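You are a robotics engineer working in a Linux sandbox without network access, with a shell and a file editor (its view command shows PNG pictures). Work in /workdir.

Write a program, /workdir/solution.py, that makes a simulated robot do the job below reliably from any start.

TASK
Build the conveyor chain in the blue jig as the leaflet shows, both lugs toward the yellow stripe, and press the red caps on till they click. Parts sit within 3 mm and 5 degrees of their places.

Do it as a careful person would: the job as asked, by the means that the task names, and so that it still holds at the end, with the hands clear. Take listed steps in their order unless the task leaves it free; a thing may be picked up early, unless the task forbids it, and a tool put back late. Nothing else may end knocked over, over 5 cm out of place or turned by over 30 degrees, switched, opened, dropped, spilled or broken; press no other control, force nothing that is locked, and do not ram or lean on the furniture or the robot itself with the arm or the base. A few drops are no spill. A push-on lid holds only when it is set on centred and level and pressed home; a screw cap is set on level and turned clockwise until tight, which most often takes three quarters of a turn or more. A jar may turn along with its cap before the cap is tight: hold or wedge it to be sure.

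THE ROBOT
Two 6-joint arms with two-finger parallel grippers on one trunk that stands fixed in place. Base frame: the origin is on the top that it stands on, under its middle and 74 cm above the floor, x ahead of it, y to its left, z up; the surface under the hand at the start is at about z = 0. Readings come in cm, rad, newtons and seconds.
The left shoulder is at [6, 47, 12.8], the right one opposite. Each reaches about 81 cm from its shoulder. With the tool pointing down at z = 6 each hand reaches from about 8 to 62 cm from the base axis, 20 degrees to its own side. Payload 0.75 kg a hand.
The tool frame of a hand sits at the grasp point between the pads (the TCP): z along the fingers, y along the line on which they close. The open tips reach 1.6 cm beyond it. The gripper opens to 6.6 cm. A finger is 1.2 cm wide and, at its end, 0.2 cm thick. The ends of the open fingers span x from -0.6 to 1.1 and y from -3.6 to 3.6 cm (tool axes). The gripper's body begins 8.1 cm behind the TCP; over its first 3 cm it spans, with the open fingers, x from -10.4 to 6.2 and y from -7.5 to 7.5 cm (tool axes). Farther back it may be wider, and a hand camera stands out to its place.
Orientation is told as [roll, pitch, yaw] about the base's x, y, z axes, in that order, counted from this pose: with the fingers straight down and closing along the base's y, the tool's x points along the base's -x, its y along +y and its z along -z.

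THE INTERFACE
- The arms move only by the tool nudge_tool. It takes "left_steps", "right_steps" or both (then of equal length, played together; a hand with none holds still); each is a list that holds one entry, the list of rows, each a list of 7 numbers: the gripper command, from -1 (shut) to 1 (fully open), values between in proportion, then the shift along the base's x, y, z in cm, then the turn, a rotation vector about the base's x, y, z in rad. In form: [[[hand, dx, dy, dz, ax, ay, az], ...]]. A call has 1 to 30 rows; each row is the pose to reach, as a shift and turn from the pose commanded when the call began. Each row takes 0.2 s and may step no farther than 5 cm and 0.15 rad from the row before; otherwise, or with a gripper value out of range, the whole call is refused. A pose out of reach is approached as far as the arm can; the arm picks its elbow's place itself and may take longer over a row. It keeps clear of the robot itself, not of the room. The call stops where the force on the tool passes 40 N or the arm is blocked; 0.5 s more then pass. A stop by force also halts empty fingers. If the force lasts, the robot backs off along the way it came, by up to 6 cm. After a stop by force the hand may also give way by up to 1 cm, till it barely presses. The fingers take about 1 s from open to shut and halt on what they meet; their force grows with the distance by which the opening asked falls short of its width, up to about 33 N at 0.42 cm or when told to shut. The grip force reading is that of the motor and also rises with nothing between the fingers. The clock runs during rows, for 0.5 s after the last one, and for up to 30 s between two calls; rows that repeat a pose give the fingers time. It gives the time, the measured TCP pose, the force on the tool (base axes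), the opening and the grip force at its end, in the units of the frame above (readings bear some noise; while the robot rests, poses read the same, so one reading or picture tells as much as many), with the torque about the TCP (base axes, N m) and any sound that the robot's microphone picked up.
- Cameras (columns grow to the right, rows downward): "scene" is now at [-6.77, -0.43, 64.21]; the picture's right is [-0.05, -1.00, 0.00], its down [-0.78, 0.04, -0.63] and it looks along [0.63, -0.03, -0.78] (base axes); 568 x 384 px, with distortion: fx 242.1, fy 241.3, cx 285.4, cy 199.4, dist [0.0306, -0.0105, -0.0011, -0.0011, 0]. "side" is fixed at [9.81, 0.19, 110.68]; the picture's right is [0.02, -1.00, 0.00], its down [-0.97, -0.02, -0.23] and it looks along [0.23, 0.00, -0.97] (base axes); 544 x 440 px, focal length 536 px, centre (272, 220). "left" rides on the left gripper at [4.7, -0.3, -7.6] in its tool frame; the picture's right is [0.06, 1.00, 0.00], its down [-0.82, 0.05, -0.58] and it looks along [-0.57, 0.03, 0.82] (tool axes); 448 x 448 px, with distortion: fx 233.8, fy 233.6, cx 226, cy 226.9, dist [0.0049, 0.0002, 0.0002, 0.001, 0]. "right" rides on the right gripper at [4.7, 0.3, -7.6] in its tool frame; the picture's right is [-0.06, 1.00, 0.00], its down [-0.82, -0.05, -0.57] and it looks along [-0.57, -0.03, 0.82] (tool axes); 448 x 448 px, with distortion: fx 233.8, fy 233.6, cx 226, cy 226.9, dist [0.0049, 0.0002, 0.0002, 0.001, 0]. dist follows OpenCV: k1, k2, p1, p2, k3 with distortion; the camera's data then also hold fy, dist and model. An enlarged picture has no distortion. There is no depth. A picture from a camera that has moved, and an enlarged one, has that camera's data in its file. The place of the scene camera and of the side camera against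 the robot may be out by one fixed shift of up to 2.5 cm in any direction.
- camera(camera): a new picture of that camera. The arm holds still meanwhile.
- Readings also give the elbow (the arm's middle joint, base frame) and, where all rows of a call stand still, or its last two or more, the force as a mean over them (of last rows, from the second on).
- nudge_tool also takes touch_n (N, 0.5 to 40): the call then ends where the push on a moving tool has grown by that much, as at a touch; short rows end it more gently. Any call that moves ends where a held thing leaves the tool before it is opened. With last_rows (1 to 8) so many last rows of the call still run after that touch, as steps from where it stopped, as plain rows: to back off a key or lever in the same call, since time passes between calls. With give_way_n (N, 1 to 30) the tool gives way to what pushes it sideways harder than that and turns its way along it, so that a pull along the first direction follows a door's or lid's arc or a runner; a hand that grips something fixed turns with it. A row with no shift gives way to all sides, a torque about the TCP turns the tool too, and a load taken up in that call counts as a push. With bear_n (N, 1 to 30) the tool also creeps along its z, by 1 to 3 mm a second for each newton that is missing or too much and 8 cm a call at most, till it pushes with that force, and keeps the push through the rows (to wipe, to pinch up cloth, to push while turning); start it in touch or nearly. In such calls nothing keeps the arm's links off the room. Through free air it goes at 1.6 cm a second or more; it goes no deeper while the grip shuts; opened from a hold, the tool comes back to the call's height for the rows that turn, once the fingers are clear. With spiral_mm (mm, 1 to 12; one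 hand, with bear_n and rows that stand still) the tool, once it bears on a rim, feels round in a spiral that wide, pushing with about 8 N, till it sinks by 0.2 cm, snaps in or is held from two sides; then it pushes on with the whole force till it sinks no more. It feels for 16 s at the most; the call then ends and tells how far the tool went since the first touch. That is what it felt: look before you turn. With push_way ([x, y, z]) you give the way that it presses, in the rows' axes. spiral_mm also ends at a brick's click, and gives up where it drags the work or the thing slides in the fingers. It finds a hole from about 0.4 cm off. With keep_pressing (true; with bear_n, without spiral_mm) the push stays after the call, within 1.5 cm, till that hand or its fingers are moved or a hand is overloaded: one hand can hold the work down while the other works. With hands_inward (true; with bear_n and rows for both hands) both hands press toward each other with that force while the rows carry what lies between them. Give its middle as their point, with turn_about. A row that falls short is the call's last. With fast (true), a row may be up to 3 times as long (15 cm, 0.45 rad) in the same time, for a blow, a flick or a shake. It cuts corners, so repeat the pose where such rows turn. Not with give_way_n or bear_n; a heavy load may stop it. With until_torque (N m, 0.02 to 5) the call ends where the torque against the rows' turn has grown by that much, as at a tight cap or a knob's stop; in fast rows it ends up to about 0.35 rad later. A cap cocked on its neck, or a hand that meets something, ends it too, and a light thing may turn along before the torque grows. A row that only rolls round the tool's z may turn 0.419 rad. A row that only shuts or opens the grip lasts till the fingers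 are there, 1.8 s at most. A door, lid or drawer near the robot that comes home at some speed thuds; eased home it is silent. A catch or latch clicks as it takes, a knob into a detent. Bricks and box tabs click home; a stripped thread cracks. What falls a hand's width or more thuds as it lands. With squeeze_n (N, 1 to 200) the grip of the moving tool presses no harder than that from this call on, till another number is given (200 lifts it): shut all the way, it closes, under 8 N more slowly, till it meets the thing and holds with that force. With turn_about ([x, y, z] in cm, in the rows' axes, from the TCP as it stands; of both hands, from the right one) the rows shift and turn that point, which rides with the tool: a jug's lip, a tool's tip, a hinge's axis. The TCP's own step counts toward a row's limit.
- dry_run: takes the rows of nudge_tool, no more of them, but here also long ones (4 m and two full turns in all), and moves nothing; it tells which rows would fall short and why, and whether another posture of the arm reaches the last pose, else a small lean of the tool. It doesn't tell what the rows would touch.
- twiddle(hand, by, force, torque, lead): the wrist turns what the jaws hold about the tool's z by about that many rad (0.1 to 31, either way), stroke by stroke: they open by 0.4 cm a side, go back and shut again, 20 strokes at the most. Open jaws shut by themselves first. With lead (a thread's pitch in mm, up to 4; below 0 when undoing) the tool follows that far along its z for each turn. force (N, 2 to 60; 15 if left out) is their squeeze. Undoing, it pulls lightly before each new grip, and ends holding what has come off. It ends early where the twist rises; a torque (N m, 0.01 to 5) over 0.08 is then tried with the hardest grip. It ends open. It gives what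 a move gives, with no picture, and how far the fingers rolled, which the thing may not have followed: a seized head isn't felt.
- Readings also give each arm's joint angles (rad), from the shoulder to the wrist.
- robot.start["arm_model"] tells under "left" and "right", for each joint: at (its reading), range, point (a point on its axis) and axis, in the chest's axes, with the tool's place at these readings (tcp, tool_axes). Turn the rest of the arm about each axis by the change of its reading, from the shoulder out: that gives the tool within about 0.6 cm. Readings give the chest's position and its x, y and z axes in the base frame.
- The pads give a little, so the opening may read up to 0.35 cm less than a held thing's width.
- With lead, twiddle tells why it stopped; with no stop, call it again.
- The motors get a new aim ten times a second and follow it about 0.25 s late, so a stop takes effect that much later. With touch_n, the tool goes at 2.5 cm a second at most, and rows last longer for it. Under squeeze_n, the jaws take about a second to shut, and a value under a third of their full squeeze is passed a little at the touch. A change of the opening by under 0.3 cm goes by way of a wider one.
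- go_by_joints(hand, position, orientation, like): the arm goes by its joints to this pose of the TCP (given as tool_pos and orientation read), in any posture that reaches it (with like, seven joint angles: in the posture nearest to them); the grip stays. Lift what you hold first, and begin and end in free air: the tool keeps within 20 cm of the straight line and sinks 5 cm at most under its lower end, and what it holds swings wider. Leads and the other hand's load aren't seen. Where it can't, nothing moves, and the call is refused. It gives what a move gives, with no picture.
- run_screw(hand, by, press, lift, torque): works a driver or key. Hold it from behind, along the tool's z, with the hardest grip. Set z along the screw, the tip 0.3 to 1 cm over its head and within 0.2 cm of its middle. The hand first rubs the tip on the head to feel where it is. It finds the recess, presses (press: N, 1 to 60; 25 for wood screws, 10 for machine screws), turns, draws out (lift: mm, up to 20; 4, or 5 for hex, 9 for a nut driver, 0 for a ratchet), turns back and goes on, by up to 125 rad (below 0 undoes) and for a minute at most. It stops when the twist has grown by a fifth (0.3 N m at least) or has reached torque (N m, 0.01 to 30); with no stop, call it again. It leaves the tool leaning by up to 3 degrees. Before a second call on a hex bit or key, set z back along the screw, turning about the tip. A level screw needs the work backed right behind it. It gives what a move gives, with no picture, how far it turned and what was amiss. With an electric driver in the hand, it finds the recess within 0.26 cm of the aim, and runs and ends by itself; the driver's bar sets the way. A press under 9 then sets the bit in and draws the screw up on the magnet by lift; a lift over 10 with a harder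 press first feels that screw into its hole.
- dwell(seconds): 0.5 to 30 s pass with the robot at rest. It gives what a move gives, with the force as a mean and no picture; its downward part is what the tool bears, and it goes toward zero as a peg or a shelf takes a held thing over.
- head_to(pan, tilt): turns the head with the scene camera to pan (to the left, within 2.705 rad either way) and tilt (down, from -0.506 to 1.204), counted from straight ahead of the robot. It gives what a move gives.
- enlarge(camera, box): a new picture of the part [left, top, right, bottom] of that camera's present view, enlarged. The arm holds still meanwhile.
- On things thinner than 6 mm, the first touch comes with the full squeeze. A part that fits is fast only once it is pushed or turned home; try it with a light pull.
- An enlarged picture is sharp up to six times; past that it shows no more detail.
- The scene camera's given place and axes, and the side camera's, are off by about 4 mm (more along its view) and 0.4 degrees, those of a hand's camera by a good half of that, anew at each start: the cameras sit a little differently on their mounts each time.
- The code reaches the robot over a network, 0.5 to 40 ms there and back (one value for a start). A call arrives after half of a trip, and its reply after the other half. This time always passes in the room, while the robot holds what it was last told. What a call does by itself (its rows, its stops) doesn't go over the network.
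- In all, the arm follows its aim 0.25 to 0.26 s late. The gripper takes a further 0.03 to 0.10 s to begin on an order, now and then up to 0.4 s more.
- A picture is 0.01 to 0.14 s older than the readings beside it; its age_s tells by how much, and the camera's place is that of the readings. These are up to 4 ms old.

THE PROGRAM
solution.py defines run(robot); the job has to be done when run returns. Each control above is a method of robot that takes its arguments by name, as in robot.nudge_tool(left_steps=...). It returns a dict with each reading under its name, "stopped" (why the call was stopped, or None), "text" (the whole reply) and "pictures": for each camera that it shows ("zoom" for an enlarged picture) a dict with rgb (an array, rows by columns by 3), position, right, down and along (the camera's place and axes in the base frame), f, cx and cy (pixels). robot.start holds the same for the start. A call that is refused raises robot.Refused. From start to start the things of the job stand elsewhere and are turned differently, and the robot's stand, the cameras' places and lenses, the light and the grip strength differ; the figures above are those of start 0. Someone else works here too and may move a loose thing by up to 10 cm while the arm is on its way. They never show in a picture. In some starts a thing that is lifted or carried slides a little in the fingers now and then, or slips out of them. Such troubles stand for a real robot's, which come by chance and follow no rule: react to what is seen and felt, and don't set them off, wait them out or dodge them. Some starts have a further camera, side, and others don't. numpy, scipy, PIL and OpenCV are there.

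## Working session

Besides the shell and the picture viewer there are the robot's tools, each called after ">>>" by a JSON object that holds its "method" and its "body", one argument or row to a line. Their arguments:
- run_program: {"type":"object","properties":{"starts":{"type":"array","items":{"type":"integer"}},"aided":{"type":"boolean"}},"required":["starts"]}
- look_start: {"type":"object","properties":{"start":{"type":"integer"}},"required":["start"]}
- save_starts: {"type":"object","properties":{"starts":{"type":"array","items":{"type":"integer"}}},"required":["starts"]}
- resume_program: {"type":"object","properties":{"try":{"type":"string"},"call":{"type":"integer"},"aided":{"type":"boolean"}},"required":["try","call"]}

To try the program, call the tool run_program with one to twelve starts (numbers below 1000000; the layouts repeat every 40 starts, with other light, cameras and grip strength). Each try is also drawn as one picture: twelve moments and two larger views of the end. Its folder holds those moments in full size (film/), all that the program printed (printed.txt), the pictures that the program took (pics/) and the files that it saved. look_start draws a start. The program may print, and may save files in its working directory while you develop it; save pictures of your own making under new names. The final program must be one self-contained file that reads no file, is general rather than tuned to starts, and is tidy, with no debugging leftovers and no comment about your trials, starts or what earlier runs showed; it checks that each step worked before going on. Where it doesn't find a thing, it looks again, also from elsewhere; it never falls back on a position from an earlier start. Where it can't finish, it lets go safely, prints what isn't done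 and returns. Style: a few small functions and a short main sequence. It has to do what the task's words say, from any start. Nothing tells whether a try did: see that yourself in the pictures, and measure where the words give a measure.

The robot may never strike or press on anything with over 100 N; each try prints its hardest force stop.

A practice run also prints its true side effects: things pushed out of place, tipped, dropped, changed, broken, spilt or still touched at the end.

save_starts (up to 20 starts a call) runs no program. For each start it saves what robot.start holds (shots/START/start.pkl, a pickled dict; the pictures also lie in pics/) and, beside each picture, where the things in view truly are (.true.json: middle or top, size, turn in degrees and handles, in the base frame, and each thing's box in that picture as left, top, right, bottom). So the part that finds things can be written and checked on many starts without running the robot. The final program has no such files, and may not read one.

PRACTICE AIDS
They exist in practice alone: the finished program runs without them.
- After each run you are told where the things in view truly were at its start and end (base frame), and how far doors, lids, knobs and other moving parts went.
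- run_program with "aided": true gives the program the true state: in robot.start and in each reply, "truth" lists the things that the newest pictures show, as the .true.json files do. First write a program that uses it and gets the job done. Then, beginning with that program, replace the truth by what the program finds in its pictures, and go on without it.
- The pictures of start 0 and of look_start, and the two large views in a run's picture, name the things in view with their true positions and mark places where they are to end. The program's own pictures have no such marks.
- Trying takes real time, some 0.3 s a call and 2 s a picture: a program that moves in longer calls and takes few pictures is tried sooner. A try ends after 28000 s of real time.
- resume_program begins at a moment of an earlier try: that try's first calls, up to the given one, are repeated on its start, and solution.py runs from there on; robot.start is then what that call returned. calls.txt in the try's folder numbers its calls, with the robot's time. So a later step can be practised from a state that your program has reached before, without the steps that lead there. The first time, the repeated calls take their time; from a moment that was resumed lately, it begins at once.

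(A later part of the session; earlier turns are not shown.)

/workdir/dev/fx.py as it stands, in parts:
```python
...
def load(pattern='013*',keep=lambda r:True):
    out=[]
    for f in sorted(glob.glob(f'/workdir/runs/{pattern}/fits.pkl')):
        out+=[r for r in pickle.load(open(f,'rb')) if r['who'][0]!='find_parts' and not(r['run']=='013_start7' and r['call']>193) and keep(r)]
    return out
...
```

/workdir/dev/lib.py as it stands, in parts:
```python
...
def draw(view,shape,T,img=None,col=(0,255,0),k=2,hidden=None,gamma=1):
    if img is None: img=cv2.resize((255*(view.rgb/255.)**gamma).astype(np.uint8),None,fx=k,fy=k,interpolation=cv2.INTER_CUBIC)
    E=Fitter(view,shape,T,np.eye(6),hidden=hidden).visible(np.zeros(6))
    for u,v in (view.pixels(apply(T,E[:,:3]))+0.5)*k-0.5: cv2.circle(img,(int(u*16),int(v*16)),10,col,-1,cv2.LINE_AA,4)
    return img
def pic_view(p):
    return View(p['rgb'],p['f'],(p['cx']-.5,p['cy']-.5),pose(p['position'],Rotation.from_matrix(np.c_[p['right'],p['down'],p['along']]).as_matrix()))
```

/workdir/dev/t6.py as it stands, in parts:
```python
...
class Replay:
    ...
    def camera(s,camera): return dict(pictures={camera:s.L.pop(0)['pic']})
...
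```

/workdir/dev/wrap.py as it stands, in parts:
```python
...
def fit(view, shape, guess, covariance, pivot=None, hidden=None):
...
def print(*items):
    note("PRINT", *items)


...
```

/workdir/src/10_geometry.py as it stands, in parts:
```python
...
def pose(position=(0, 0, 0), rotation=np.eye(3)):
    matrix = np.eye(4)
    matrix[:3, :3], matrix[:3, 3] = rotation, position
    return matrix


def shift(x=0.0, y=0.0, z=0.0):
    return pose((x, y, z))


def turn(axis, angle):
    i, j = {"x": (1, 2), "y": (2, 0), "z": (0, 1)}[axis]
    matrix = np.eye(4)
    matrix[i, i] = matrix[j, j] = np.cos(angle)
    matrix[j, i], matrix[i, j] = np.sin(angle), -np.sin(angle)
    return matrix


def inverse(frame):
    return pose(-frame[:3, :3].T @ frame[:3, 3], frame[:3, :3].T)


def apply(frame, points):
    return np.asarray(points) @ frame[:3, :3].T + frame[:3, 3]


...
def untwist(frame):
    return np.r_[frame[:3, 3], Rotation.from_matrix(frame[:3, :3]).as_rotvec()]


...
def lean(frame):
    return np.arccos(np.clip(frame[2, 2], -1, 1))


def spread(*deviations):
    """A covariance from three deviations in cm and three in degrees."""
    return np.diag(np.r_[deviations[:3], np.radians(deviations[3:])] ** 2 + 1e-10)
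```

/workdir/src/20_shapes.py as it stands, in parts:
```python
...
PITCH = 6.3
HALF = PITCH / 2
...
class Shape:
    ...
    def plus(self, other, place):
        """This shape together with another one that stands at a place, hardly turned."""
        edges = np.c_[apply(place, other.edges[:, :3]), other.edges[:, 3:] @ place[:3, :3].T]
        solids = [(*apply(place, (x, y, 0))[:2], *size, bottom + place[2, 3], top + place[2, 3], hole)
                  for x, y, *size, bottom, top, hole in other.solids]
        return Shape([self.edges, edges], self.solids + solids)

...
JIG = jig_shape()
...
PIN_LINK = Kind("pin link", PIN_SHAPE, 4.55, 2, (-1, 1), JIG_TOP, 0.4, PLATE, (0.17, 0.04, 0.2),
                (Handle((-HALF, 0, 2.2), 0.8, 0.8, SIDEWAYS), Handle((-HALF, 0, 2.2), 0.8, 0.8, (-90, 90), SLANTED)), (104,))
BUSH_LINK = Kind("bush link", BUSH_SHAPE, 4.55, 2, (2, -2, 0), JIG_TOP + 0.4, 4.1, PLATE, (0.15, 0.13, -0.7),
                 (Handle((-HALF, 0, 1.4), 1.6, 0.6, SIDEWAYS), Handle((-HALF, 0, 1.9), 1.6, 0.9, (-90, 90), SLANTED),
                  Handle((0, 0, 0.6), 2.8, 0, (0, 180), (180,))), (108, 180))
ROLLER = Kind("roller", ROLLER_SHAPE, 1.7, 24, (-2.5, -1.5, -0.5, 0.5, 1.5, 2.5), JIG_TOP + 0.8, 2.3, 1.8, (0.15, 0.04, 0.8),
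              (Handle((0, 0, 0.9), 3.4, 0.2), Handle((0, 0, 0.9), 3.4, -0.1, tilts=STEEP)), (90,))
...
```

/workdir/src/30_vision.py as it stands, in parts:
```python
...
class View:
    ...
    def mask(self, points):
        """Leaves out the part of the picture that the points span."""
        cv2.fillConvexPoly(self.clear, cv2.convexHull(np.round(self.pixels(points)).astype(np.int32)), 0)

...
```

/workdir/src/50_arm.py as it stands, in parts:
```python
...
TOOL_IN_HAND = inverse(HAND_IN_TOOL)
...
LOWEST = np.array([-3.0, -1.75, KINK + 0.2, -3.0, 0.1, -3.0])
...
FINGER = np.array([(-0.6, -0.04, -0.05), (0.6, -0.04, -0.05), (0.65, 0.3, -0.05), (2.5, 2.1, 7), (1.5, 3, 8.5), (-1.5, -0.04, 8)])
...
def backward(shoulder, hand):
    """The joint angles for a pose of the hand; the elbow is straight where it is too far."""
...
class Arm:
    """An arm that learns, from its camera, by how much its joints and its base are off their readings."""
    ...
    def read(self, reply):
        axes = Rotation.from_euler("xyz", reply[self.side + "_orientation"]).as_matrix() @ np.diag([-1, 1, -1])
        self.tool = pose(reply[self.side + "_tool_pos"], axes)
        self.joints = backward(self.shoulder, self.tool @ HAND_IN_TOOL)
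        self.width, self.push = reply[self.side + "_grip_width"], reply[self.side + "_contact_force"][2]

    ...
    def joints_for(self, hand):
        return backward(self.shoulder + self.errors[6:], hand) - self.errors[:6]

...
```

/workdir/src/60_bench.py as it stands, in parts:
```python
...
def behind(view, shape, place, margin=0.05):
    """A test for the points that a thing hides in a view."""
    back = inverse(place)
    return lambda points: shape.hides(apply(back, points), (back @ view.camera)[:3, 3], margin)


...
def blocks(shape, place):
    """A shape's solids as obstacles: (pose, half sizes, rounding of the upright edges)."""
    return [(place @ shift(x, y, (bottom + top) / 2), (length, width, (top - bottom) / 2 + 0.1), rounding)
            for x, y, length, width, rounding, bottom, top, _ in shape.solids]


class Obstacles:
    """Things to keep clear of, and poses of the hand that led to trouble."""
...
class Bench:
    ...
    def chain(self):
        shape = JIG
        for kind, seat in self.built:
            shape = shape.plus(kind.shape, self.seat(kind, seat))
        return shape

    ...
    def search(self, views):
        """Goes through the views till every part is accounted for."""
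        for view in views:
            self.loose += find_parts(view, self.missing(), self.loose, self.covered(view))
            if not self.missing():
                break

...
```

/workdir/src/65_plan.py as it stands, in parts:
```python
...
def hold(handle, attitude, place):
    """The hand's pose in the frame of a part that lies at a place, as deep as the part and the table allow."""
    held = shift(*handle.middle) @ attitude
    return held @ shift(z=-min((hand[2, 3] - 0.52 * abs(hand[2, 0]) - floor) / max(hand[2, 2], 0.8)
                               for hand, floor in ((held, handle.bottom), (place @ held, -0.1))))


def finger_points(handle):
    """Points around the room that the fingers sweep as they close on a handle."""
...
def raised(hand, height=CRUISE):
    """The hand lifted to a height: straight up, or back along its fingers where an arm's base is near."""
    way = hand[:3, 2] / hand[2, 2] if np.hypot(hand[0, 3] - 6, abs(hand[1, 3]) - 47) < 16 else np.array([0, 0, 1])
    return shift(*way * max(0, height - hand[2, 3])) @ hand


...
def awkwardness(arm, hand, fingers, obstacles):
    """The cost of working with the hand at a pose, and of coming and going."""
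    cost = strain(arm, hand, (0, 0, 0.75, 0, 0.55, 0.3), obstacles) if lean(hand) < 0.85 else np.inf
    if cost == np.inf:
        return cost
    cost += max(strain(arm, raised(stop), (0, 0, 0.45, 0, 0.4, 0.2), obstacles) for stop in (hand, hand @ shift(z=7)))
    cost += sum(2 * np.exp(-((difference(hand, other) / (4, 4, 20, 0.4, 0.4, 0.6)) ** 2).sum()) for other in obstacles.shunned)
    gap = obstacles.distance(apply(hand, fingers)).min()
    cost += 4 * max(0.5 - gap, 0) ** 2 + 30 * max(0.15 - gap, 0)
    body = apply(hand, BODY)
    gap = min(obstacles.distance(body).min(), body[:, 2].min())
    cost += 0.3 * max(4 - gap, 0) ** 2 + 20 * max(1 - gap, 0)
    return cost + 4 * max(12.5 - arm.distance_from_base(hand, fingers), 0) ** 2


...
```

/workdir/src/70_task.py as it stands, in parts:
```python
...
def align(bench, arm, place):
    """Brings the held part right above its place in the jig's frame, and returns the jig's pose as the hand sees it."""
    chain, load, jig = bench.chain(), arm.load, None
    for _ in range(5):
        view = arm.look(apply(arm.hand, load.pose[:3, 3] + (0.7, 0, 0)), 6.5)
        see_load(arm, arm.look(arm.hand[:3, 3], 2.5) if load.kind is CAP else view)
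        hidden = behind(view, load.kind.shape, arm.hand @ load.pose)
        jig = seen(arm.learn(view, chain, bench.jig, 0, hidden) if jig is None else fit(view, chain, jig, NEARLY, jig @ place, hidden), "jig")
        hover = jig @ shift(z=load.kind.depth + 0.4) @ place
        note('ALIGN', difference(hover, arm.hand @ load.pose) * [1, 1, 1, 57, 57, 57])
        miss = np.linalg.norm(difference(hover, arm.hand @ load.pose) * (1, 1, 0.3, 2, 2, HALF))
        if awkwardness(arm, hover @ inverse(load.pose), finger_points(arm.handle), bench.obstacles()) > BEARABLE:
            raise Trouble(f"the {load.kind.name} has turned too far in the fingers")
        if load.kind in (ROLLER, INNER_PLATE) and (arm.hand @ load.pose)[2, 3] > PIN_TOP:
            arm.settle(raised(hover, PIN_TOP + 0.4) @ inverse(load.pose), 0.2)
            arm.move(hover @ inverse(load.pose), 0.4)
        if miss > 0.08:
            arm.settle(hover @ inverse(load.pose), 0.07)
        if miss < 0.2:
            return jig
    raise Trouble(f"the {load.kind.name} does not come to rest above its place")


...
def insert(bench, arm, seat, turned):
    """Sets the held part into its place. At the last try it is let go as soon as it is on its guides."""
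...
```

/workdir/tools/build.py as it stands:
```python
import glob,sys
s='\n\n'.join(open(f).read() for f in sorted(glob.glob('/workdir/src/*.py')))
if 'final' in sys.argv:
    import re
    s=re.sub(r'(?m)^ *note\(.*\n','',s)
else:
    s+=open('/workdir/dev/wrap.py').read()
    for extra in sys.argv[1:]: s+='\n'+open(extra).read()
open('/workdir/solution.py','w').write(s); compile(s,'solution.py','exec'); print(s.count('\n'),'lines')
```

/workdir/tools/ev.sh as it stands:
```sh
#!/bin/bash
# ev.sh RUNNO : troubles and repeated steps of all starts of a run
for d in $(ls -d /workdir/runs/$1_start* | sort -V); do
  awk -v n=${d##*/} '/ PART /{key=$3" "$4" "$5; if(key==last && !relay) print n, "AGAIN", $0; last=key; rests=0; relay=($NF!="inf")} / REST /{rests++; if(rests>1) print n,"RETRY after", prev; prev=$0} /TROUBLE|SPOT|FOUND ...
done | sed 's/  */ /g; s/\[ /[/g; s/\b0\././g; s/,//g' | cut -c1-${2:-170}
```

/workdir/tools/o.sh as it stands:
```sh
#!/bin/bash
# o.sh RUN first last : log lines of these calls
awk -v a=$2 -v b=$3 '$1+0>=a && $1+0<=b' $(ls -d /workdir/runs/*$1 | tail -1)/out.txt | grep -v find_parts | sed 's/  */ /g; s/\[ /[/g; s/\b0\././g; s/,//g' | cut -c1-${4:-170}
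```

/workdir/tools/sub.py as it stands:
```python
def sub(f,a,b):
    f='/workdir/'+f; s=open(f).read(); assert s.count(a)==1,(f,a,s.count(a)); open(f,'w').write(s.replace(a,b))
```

>>> {"method": "run_program", "body": {
  "starts": [20,28,29,21]
}}

```text
start 20: the program ran to its end; ended at 1231 s after 753 calls; force stops 0; side effects: none; picture: runs/026_start20/film.png
truly, at the start (base frame, cm): pin link middle [18.1, 9.1, 2.3], turned -172.0 degrees; lug plate middle [44.9, -2.0, 1.4], turned 101.0 degrees; pin link middle [17.5, 34.0, 2.3], turned 125.0 degrees; lug plate middle [56.6, -30.1, 1.4], turned 52.0 degrees; bush link middle [42.0, 14.5, 1.4], turned -97.0 degrees; inner plate middle [40.8, 40.3, 1.6], turned -118.0 degrees; bush link middle [49.6, 12.4, 1.4], turned -85.0 degrees; inner plate middle [46.0, 37.4, 1.6], turned -121.0 degrees; bush link middle [43.9, -18.0, 1.4], turned -179.0 degrees; inner plate middle [51.3, 34.5, 1.6], turned -118.0 degrees; chain roller middle [29.9, -16.7, 0.9], turned -39.0 degrees; chain roller middle [37.0, -33.6, 0.9], turned -74.0 degrees; chain roller middle [20.9, -37.7, 0.9], turned -130.0 degrees; chain roller middle [18.2, -21.6, 0.9], turned -135.0 degrees; chain roller middle [38.3, -26.8, 0.9], turned -170.0 degrees; chain roller middle [44.0, -41.5, 0.9], turned -118.0 degrees
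truly, at the end (base frame, cm): pin link middle [36.5, -2.3, 3.8], turned 90.0 degrees; lug plate middle [37.0, 10.3, 6.0], turned -91.0 degrees; pin link middle [36.5, 10.3, 3.8], turned -90.0 degrees; lug plate middle [37.0, -2.3, 6.0], turned -90.0 degrees; bush link middle [36.5, 16.6, 3.2], turned 90.0 degrees; inner plate middle [36.5, 16.6, 4.4], turned 90.0 degrees; bush link middle [36.4, 4.0, 3.3], turned -90.0 degrees; inner plate middle [36.4, 4.0, 4.4], turned 90.0 degrees; bush link middle [36.5, -8.6, 3.2], turned 90.0 degrees; inner plate middle [36.5, -8.6, 4.4], turned -90.0 degrees; chain roller middle [36.5, 19.7, 3.2], turned 170.0 degrees; chain roller middle [36.5, 0.9, 3.2], turned -179.0 degrees; chain roller middle [36.5, -5.5, 3.2], turned 93.0 degrees; chain roller middle [36.5, 13.4, 3.2], turned 60.0 degrees; chain roller middle [36.5, 7.2, 3.2], turned 21.0 degrees; chain roller middle [36.5, -11.8, 3.2], turned -74.0 degrees
leaflet [-0.   0.  -0.1] snaps 4 pops 0 calls 753 troubles 0 parts 24 rests 20

start 28: the program ran to its end; ended at 1305 s after 816 calls; force stops 0; side effects: none; picture: runs/026_start28/film.png
truly, at the start (base frame, cm): pin link middle [28.5, 0.0, 2.3], turned -39.0 degrees; lug plate middle [33.1, -30.8, 1.4], turned -174.0 degrees; pin link middle [17.0, 18.4, 2.3], turned -9.0 degrees; lug plate middle [44.7, -47.0, 1.4], turned -45.0 degrees; bush link middle [43.7, 22.9, 1.4], turned -102.0 degrees; inner plate middle [33.5, 36.5, 1.6], turned -62.0 degrees; bush link middle [45.8, 12.1, 1.4], turned 17.0 degrees; inner plate middle [38.9, 39.1, 1.6], turned -65.0 degrees; bush link middle [47.2, 1.8, 1.4], turned -94.0 degrees; inner plate middle [44.3, 41.8, 1.6], turned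 -62.0 degrees; chain roller middle [48.2, -12.3, 0.9], turned 59.0 degrees; chain roller middle [35.1, -38.7, 0.9], turned -27.0 degrees; chain roller middle [29.8, -22.9, 0.9], turned -97.0 degrees; chain roller middle [13.0, -2.6, 0.9], turned -51.0 degrees; chain roller middle [45.4, -21.0, 0.9], turned -65.0 degrees; chain roller middle [63.9, -20.9, 0.9], turned 41.0 degrees
truly, at the end (base frame, cm): pin link middle [36.5, -2.3, 3.8], turned 90.0 degrees; lug plate middle [37.1, 10.3, 6.0], turned -90.0 degrees; pin link middle [36.5, 10.3, 3.8], turned -90.0 degrees; lug plate middle [37.0, -2.3, 6.0], turned -90.0 degrees; bush link middle [36.5, 16.6, 3.2], turned -90.0 degrees; inner plate middle [36.5, -8.6, 4.4], turned -90.0 degrees; bush link middle [36.5, 4.0, 3.3], turned -90.0 degrees; inner plate middle [36.6, 4.0, 4.4], turned -90.0 degrees; bush link middle [36.5, -8.6, 3.2], turned -90.0 degrees; inner plate middle [36.5, 16.6, 4.4], turned -89.0 degrees; chain roller middle [36.5, 13.5, 3.2], turned 89.0 degrees; chain roller middle [36.6, -11.7, 3.2], turned 138.0 degrees; chain roller middle [36.6, -5.5, 3.2], turned 38.0 degrees; chain roller middle [36.5, 19.7, 3.2], turned -156.0 degrees; chain roller middle [36.6, 0.9, 3.2], turned 84.0 degrees; chain roller middle [36.5, 7.2, 3.2], turned 25.0 degrees
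leaflet [-0.  0.  0.] snaps 4 pops 0 calls 816 troubles 0 parts 23 rests 21

start 29: the program ran to its end; ended at 1251 s after 800 calls; force stops 0; side effects: none; picture: runs/026_start29/film.png
truly, at the start (base frame, cm): pin link middle [27.2, 14.1, 2.3], turned 4.0 degrees; lug plate middle [17.2, -9.1, 1.4], turned -8.0 degrees; pin link middle [22.2, 22.8, 2.3], turned -89.0 degrees; lug plate middle [44.7, -29.2, 1.4], turned 101.0 degrees; bush link middle [46.3, 24.4, 1.4], turned -130.0 degrees; inner plate middle [32.7, 35.7, 1.6], turned -73.0 degrees; bush link middle [47.2, -2.8, 1.4], turned 127.0 degrees; inner plate middle [38.4, 37.4, 1.6], turned -76.0 degrees; bush link middle [30.3, -19.5, 1.4], turned 136.0 degrees; inner plate middle [44.2, 39.0, 1.6], turned -73.0 degrees; chain roller middle [22.5, -33.1, 0.9], turned 128.0 degrees; chain roller middle [15.3, -25.8, 0.9], turned -164.0 degrees; chain roller middle [30.7, -34.7, 0.9], turned 143.0 degrees; chain roller middle [59.8, -34.4, 0.9], turned -56.0 degrees; chain roller middle [27.5, -43.3, 0.9], turned -9.0 degrees; chain roller middle [36.9, -42.6, 0.9], turned -140.0 degrees
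truly, at the end (base frame, cm): pin link middle [36.5, -2.4, 3.8], turned -91.0 degrees; lug plate middle [37.0, 10.2, 6.0], turned -91.0 degrees; pin link middle [36.5, 10.3, 3.8], turned 89.0 degrees; lug plate middle [37.0, -2.3, 6.0], turned -91.0 degrees; bush link middle [36.5, 16.6, 3.2], turned -90.0 degrees; inner plate middle [36.5, -8.7, 4.4], turned 90.0 degrees; bush link middle [36.5, 4.0, 3.3], turned 91.0 degrees; inner plate middle [36.4, 3.9, 4.4], turned 91.0 degrees; bush link middle [36.5, -8.6, 3.2], turned 90.0 degrees; inner plate middle [36.5, 16.6, 4.4], turned 91.0 degrees; chain roller middle [36.5, 13.4, 3.2], turned -8.0 degrees; chain roller middle [36.4, 19.7, 3.2], turned 45.0 degrees; chain roller middle [36.5, 0.9, 3.2], turned 37.0 degrees; chain roller middle [36.5, 7.1, 3.2], turned -40.0 degrees; chain roller middle [36.4, -11.8, 3.2], turned -129.0 degrees; chain roller middle [36.5, -5.5, 3.2], turned -140.0 degrees
leaflet [ 0.  0. -0.] snaps 4 pops 0 calls 800 troubles 0 parts 23 rests 22

start 21: the program ran to its end; ended at 1033 s after 682 calls; force stops 0; side effects: none; picture: runs/026_start21/film.png
truly, at the start (base frame, cm): pin link middle [9.5, 7.2, 2.3], turned -140.0 degrees; lug plate middle [13.0, -30.5, 1.4], turned -85.0 degrees; pin link middle [13.0, 32.5, 2.3], turned 113.0 degrees; lug plate middle [19.2, -31.0, 1.4], turned -90.0 degrees; bush link middle [47.4, 26.9, 1.4], turned 25.0 degrees; inner plate middle [21.4, 33.3, 1.6], turned -83.0 degrees; bush link middle [29.7, -9.7, 1.4], turned 9.0 degrees; inner plate middle [27.4, 34.0, 1.6], turned -86.0 degrees; bush link middle [40.9, -29.1, 1.4], turned 104.0 degrees; inner plate middle [33.4, 34.6, 1.6], turned -83.0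 degrees; chain roller middle [27.7, 6.7, 0.9], turned 151.0 degrees; chain roller middle [-7.0, -31.8, 0.9], turned -93.0 degrees; chain roller middle [-0.2, -10.0, 0.9], turned 167.0 degrees; chain roller middle [31.8, -37.4, 0.9], turned -172.0 degrees; chain roller middle [27.7, -22.8, 0.9], turned -96.0 degrees; chain roller middle [1.7, -29.9, 0.9], turned 83.0 degrees
truly, at the end (base frame, cm): pin link middle [21.6, -7.3, 3.8], turned -90.0 degrees; lug plate middle [22.1, 5.3, 6.0], turned -90.0 degrees; pin link middle [21.5, 5.3, 3.8], turned 90.0 degrees; lug plate middle [22.1, -7.3, 6.0], turned -90.0 degrees; bush link middle [21.5, 11.6, 3.2], turned -89.0 degrees; inner plate middle [21.6, -13.6, 4.4], turned 89.0 degrees; bush link middle [21.5, -1.0, 3.3], turned -90.0 degrees; inner plate middle [21.6, -1.0, 4.4], turned 90.0 degrees; bush link middle [21.5, -13.6, 3.2], turned -91.0 degrees; inner plate middle [21.5, 11.5, 4.4], turned -89.0 degrees; chain roller middle [21.5, 14.7, 3.2], turned 91.0 degrees; chain roller middle [21.5, -10.4, 3.2], turned -150.0 degrees; chain roller middle [21.6, 8.5, 3.2], turned 126.0 degrees; chain roller middle [21.5, -16.8, 3.2], turned 84.0 degrees; chain roller middle [21.5, 2.1, 3.2], turned -140.0 degrees; chain roller middle [21.5, -4.1, 3.2], turned -113.0 degrees
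leaflet [-0.  0. -0.] snaps 4 pops 0 calls 682 troubles 1 parts 22 rests 20
```

```bash
cd /workdir && bash tools/ev.sh 026 130 | cut -c10-; for s in 20 21 28 29; do grep " PART " runs/026_start$s/out.txt | python -c "
import sys,re
for l in sys.stdin:
    m=re.search(r'(left|right) (\S+)',l)
    if float(m[2])>0.9: print($s,re.sub(r' +',' ',l.strip()))
"; done; python dev/st.py 026 2>&1 | tail -12
```

```text
21 33 TROUBLE the pin link is not seen where it should be
21 49 SPOT [14.49 25.55] .01 [14.48 25.81 -.04 .03 .02 1.99]
21 AGAIN 49 PART pin link -1 [14.48 25.81 -.04] left .04 [. -90. 180.] inf
28 RETRY after 711 REST cap [-.25 .07 .57 .32 .91 .17]
29 RETRY after 625 REST lug plate [.02 .02 1.26 -.15 .18 -.08]
29 RETRY after 706 REST cap [.15 .1 .78 .32 -.24 .17]
20 174 PART roller -2.50 [ 29.95 -15.17 0. ] left 2.54 [35. 90. 60.] 0.02
20 226 PART roller -1.50 [ 18.28 -19.97 0. ] right 2.50 [35. 90. 45.] 0.02
20 423 PART inner plate 2 [51.92 36.26 1.4 ] left 1.20 [28. 0. 0.] inf
20 513 PART lug plate -1 [45.61 -0.42 -0. ] left inf [-25. 0. 0.] 0.48
20 561 PART lug plate 1 [ 56.74 -28.65 -0. ] right 1.81 [ 0. 180. 0.] 0.08
21 30 PART pin link -1 [12.03 32.84 -0. ] left 0.94 [ 10. 50. 180.] inf
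21 374 PART inner plate 2 [20.39 33.74 1.4 ] left 1.40 [28. 0. 0.] 0.87
21 470 PART lug plate -1 [ 11.98 -30.17 -0. ] right 2.77 [ 0. 180. 0.] 0.76
28 96 PART bush link 2 [47.72 2.12 -0. ] right 1.06 [ 20. -70. 180.] inf
28 234 PART roller -1.50 [ 48.84 -11.99 0. ] right 2.62 [35. 90. 45.] 0.06
28 430 PART inner plate 2 [33.84 36.62 1.4 ] left 2.16 [28. 0. 0.] 0.02
28 569 PART lug plate -1 [ 33.89 -30.09 -0. ] right 6.36 [ 28. 180. 0.] 0.02
28 684 PART cap -0.50 [43.7 -5.57 0. ] right 1.22 [20. 90. 75.] inf
29 196 PART roller -2.50 [ 15.27 -25.98 0. ] left inf [-25. 90. 0.] 0.09
29 253 PART roller -1.50 [ 22.32 -33.29 0. ] right 2.87 [35. 90. 75.] 0.23
29 446 PART inner plate 2 [33.13 35.35 1.4 ] left 2.16 [-25. 0. 180.] 0.02
29 756 PART cap 1.50 [ 59.05 -17.9 0. ] right 1.18 [28. 90. 75.] inf
0.9 1 6 settles 9.8 retry 0.17 trouble 0 cost 0.9 {'pin': 0, 'bush': 1, 'roller': 2, 'inner': 1, 'lug': 0, 'cap': 2}
1 1.1 13 settles 8.1 retry 0.08 trouble 0 cost 0.3 {'pin': 2, 'bush': 0, 'roller': 4, 'inner': 3, 'lug': 3, 'cap': 1}
1.1 1.25 14 settles 5.8 retry 0.00 trouble 0 cost 0.1 {'pin': 2, 'bush': 2, 'roller': 4, 'inner': 1, 'lug': 2, 'cap': 3}
1.25 1.5 20 settles 6.6 retry 0.05 trouble 0 cost 0.1 {'pin': 1, 'bush': 4, 'roller': 4, 'inner': 3, 'lug': 3, 'cap': 5}
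1.5 3 27 settles 6.6 retry 0.00 trouble 0 cost 0.2 {'pin': 3, 'bush': 5, 'roller': 10, 'inner': 4, 'lug': 0, 'cap': 5}
pin 8 retry 0.00 aligns 2.2 []
bush 12 retry 0.00 aligns 2.2 []
roller 24 retry 0.00 aligns 2.1 []
inner 12 retry 0.00 aligns 2.2 []
lug 8 retry 0.12 aligns 2.2 []
cap 16 retry 0.12 aligns 2.2 []
```

```bash
cd /workdir && grep "PART roller -0.50" runs/026_start20/out.txt; sed -n 1,40p dev/lib.py | cut -c1-160; python - <<'E'
import pickle
L=pickle.load(open('runs/026_start20/log.pkl','rb'))
print(type(L),len(L)); 
import collections
e=L[300] if isinstance(L,list) else None
print({k:type(v).__name__ for k,v in e.items()} if isinstance(e,dict) else e)
E
```

```text
 282 PART roller -0.50 [ 38.23 -25.13   0.  ] right 0.75 [20. 90. 45.] inf
import glob,sys,pickle,time,json,os
for f in sorted(glob.glob('/workdir/src/*.py')): exec(compile(open(f).read(),f,'exec'))
sys.path.insert(0,'/workdir/tools'); from lm import grid; from truth import things
np.set_printoptions(suppress=True,linewidth=200,precision=2)
def draw(view,shape,T,img=None,col=(0,255,0),k=2,hidden=None,gamma=1):
    if img is None: img=cv2.resize((255*(view.rgb/255.)**gamma).astype(np.uint8),None,fx=k,fy=k,interpolation=cv2.INTER_CUBIC)
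    E=Fitter(view,shape,T,np.eye(6),hidden=hidden).visible(np.zeros(6))
    for u,v in (view.pixels(apply(T,E[:,:3]))+0.5)*k-0.5: cv2.circle(img,(int(u*16),int(v*16)),10,col,-1,cv2.LINE_AA,4)
    return img
def pic_view(p):
    return View(p['rgb'],p['f'],(p['cx']-.5,p['cy']-.5),pose(p['position'],Rotation.from_matrix(np.c_[p['right'],p['down'],p['along']]).as_matrix()))
<class 'tuple'> 3
None
```

```bash
cd /workdir && cat > dev/t19.py <<'E'
exec(open('dev/lib.py').read())
a=Arm.__new__(Arm); a.side='right'; a.sign=-1; a.shoulder=np.array([6,-47,12.8]); a.errors=np.zeros(9)
jig=shift(36.5,4)@turn('z',-np.pi/2); ob=Obstacles(blocks(JIG,jig)); h=ROLLER.handles[0]; F=finger_points(h)
for tilt in (20,22,24,26,28,30,35):
  att=turn('z',np.pi/2)@turn('y',-np.radians(tilt)); out=[]
  for z in (0.3,2.7):
    hand=jig@shift(-HALF,0,ROLLER.level+z)@turn('z',np.radians(45))@hold(h,att,np.eye(4))
    out+=[round(awkwardness(a,hand,F,ob),2),a.joints_for(hand)[2].round(2),a.joints_for(raised(hand))[2].round(2),a.joints_for(raised(hand@shift(z=7)))[2].round(2),'|']
  print(tilt,*out)
print(LOWEST[2])
E
python dev/t19.py
```

```text
20 0.46 0.98 0.81 1.02 | 0.67 0.94 0.81 0.96 |
22 0.22 1.04 0.89 1.09 | 0.37 1.0 0.89 1.04 |
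24 0.09 1.09 0.95 1.16 | 0.17 1.05 0.95 1.11 |
26 0.04 1.14 1.01 1.22 | 0.07 1.11 1.01 1.18 |
28 0.04 1.19 1.07 1.28 | 0.04 1.16 1.07 1.24 |
30 0.06 1.23 1.12 1.33 | 0.05 1.2 1.12 1.3 |
35 0.15 1.34 1.24 1.46 | 0.1 1.31 1.24 1.44 |
0.3959528369882137
```

```bash
cd /workdir && cat > dev/t20.py <<'E'
exec(open('dev/lib.py').read())
def load(d,n,name='zoom'):
    p=json.load(open(f'{d}/pics/{n:03d}_{name}.json')); p['rgb']=cv2.imread(f'{d}/pics/{n:03d}_{name}.png')[...,::-1].copy(); return p
m=pose((4.7,.3,-7.6),Rotation.from_matrix(np.c_[[-0.06,1,0],[-.82,-.05,-.57],[-.57,-.03,.82]]).as_matrix()); mount=TOOL_IN_HAND@m
for d,N in (('runs/025_start20',(322,325,333,340)),('runs/025_start28',(423,434,439,445,455,466))):
  for n in N:
    v=pic_view(load(d,n)); hand=v.camera@inverse(mount)
    print(n,hand[:3,3],np.degrees(lean(hand)).round(1),backward(np.array([6,-47,12.8]),hand))
E
python dev/t20.py; sed -n '283,310p' runs/025_start20/calls.txt | tr '\n' ';'
```

```text
322 [ 40.22 -25.91   6.97] 20.2 [0.55 0.49 1.4  0.   1.61 0.06]
325 [ 39.03 -26.46   2.3 ] 19.8 [0.55 0.5  1.54 0.   1.44 0.07]
333 [36.79  7.09  7.91] 19.3 [ 1.09  0.78  0.85 -0.12  1.2  -2.78]
340 [36.5   7.1   5.46] 20.5 [ 1.09  0.76  0.97 -0.11  1.07 -2.82]
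423 [ 29.36 -22.58   2.39] 3.5 [ 0.78  0.13  2.08  0.08  0.93 -1.33]
434 [36.26 -5.64  7.76] 3.5 [0.91 0.59 1.15 0.06 1.41 2.47]
439 [36.24 -5.57  5.23] 3.5 [0.91 0.63 1.17 0.06 1.37 2.48]
445 [36.19 -5.49  5.39] 3.2 [0.92 0.62 1.18 0.05 1.36 2.48]
455 [36.26 -5.49  5.52] 5.3 [0.9  0.57 1.27 0.09 1.26 2.46]
466 [36.27 -5.41  5.53] 7.9 [0.9  0.54 1.32 0.11 1.19 2.44]
283 479.8 s nudge_tool;284 481.1 s nudge_tool;285 482.1 s nudge_tool;286 484.4 s nudge_tool;287 488.4 s nudge_tool;288 492.0 s nudge_tool;289 493.5 s nudge_tool;290 493.6 s enlarge;291 495.4 s nudge_tool;292 497.1 s nudge_tool;293 498.7 s nudge_tool;294 500.2 s nudge_tool;295 501.8 s nudge_tool;296 501.8 s enlarge;297 504.8 s nudge_tool;298 508.9 s nudge_tool;299 512.4 s nudge_tool;300 514.0 s nudge_tool;301 515.5 s nudge_tool;302 517.1 s nudge_tool;303 518.6 s nudge_tool;304 520.2 s nudge_tool;305 521.1 s nudge_tool;306 522.1 s nudge_tool;307 523.9 s nudge_tool;308 525.8 s nudge_tool;309 529.3 s nudge_tool;310 530.3 s head_to;
```

```bash
cd /workdir && cat > dev/t21.py <<'E'
exec(open('dev/t20.py').read().split("for d,N")[0])
d='runs/025_start28'; chain=JIG
for k,S in ((PIN_LINK,(-1,1)),(BUSH_LINK,(2,-2,0)),(ROLLER,(-2.5,-1.5,-.5,.5))):
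    for s in S: chain=chain.plus(k.shape,shift(s*PITCH,0,k.level))
jig0=shift(36.5,4)@turn('z',-np.pi/2); T=[]
for n in (434,439,445,455,466):
    v=pic_view(load(d,n)); hand=v.camera@inverse(mount)
    for side in -1,1: v.mask(apply(hand,(FINGER+(0,1.65,0))*(1,side,1)))
    r=fit(v,ROLLER.shape,hand@shift(z=-.2),spread(.3,.3,.3,2,6,1),hand); r=fit(v,ROLLER.shape,r.pose,spread(.15,.15,.15,1,2,1),hand)
    hid=behind(v,ROLLER.shape,r.pose); near=pose(np.r_[hand[:2,3],0])
    j=fit(v,chain,jig0,spread(.6,.6,.5,2.5,2.5,3),near,hid); j=fit(v,chain,j.pose,spread(.25,.25,.25,1,1,1),near,hid); jig0=j.pose
    print(n,round(r.support,2),round(j.support,2),'in hand',untwist(inverse(hand)@r.pose)*[1,1,1,57,57,57],'rel',(inverse(j.pose)@r.pose)[:3,3]-(1.5*PITCH,0,ROLLER.level),np.degrees((inverse(j.pose)@r.pose)[:2,2]),'jig tilt',np.degrees(j.pose[:2,2]))
    if n in (439,455): T.append(draw(v,ROLLER.shape,r.pose,draw(v,chain,j.pose,hidden=hid,gamma=.6),(255,0,0))[:,200:700])
cv2.imwrite('view/a.png',np.hstack(T)[...,::-1])
E
python dev/t21.py; a=$(grep -n "PART roller 1.50" runs/026_start28/out.txt | head -1 | awk '{print $2}'); bash tools/o.sh 026_start28 $a $((a+30)) 120 | grep "PART\|HELD\|ALIGN\|REST\|learn\|align\|SEATED"
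```

```text
434 0.85 0.69 in hand [ 0.02  0.08 -0.05  0.31 -0.79 -0.03] rel [ 0.2  -0.07  5.35] [ 1.21 -0.47] jig tilt [ 3.86 -1.19]
439 0.82 0.65 in hand [ 0.02  0.07 -0.05  0.03 -0.83 -0.  ] rel [0.03 0.11 2.77] [-0.2  1.3] jig tilt [ 2.19 -1.65]
445 0.85 0.67 in hand [-0.04  0.08 -0.03  0.59  3.02 -0.01] rel [-0.02  0.03  2.99] [-3.59  1.31] jig tilt [ 2.31 -1.63]
455 0.84 0.67 in hand [-0.08  0.08 -0.01  1.01  5.74  0.01] rel [-0.01  0.05  3.09] [-2.47  0.7 ] jig tilt [ 2.39 -1.65]
466 0.81 0.67 in hand [-0.17  0.08  0.08  0.79 14.46  0.09] rel [0.03 0.01 3.18] [-8.39  0.05] jig tilt [ 2.29 -1.64]
 368 SEATED roller .50 [.02 .12 .06 .5 -.77 . ] .89
 368 PART roller 1.50 [30.57 -22.68 . ] right .01 [. 90. 90.] inf
 372 fit learn 214 .87 [-.22 .15 .08 .21 .34 .01] z .08
 383 HELD [.02 .02 -.21 .13 -.05 -89.42]
 383 fit learn 634 .70 [.09 -.01 .05 -.69 .63 -.37] z -.06
 383 ALIGN [.22 .15 -2.65 -.65 .19 -.46]
 389 HELD [.01 .01 -.2 -.01 .02 -89.41]
 389 fit align 665 .67 [-.02 .02 . .03 -.22 -.11] z -.05
 389 ALIGN [-.08 . .06 .33 -.15 -.1 ]
 393 REST roller [-.03 .09 .02 -.19 -.45 -.09]
 397 SEATED roller 1.50 [.05 .05 . .24 .2 -.03] .88
 397 PART roller 2.50 [35.93 -38.4 . ] right .01 [. 90. 90.] inf
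```

View /workdir/view/a.png

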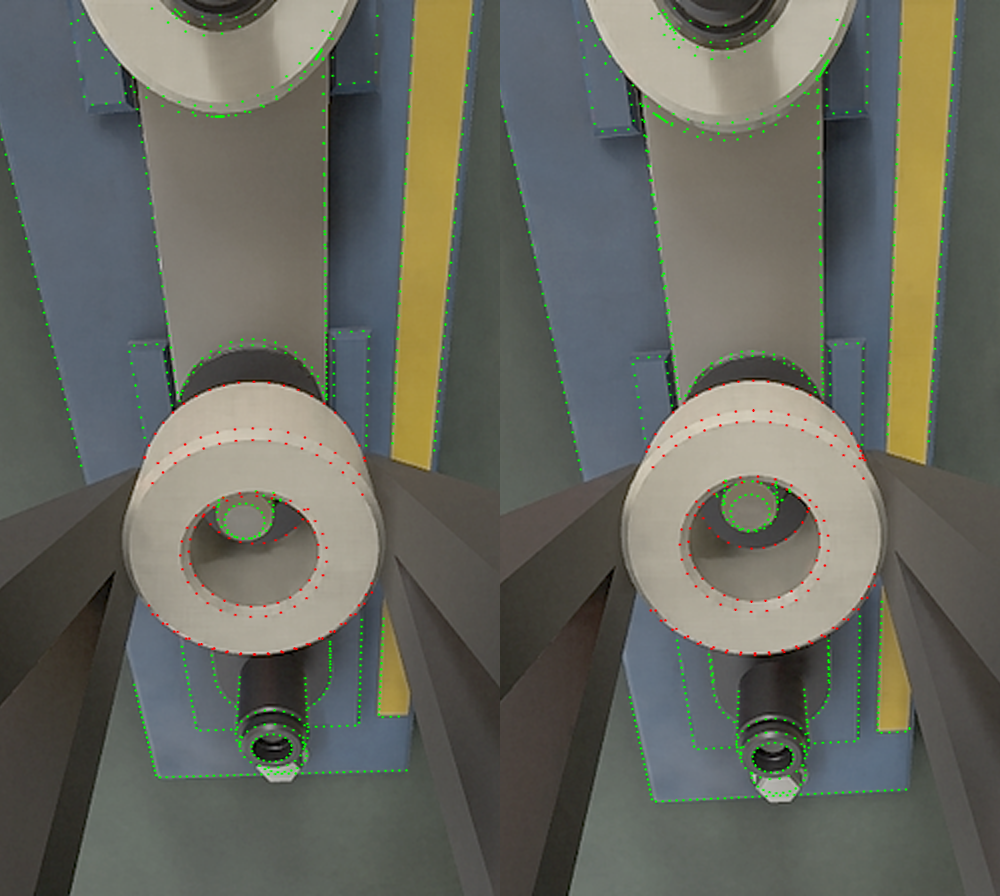

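```bash
cd /workdir && python - <<'E'
import sys
sys.path.insert(0,'tools')
from sub import sub
sub('src/65_plan.py','(0, 0, 0.75, 0, 0.55, 0.3)','(0, 0, 0.75, 0, 0.55, 0.45)')
sub('src/70_task.py','''f"the {load.kind.name} has turned too far in the fingers"''','''f"the arm cannot set the {load.kind.name} down the way it holds it"''')
E
python tools/build.py final && cp solution.py keep/final027.py && cp -r src keep/src027
```

```text
1476 lines
```

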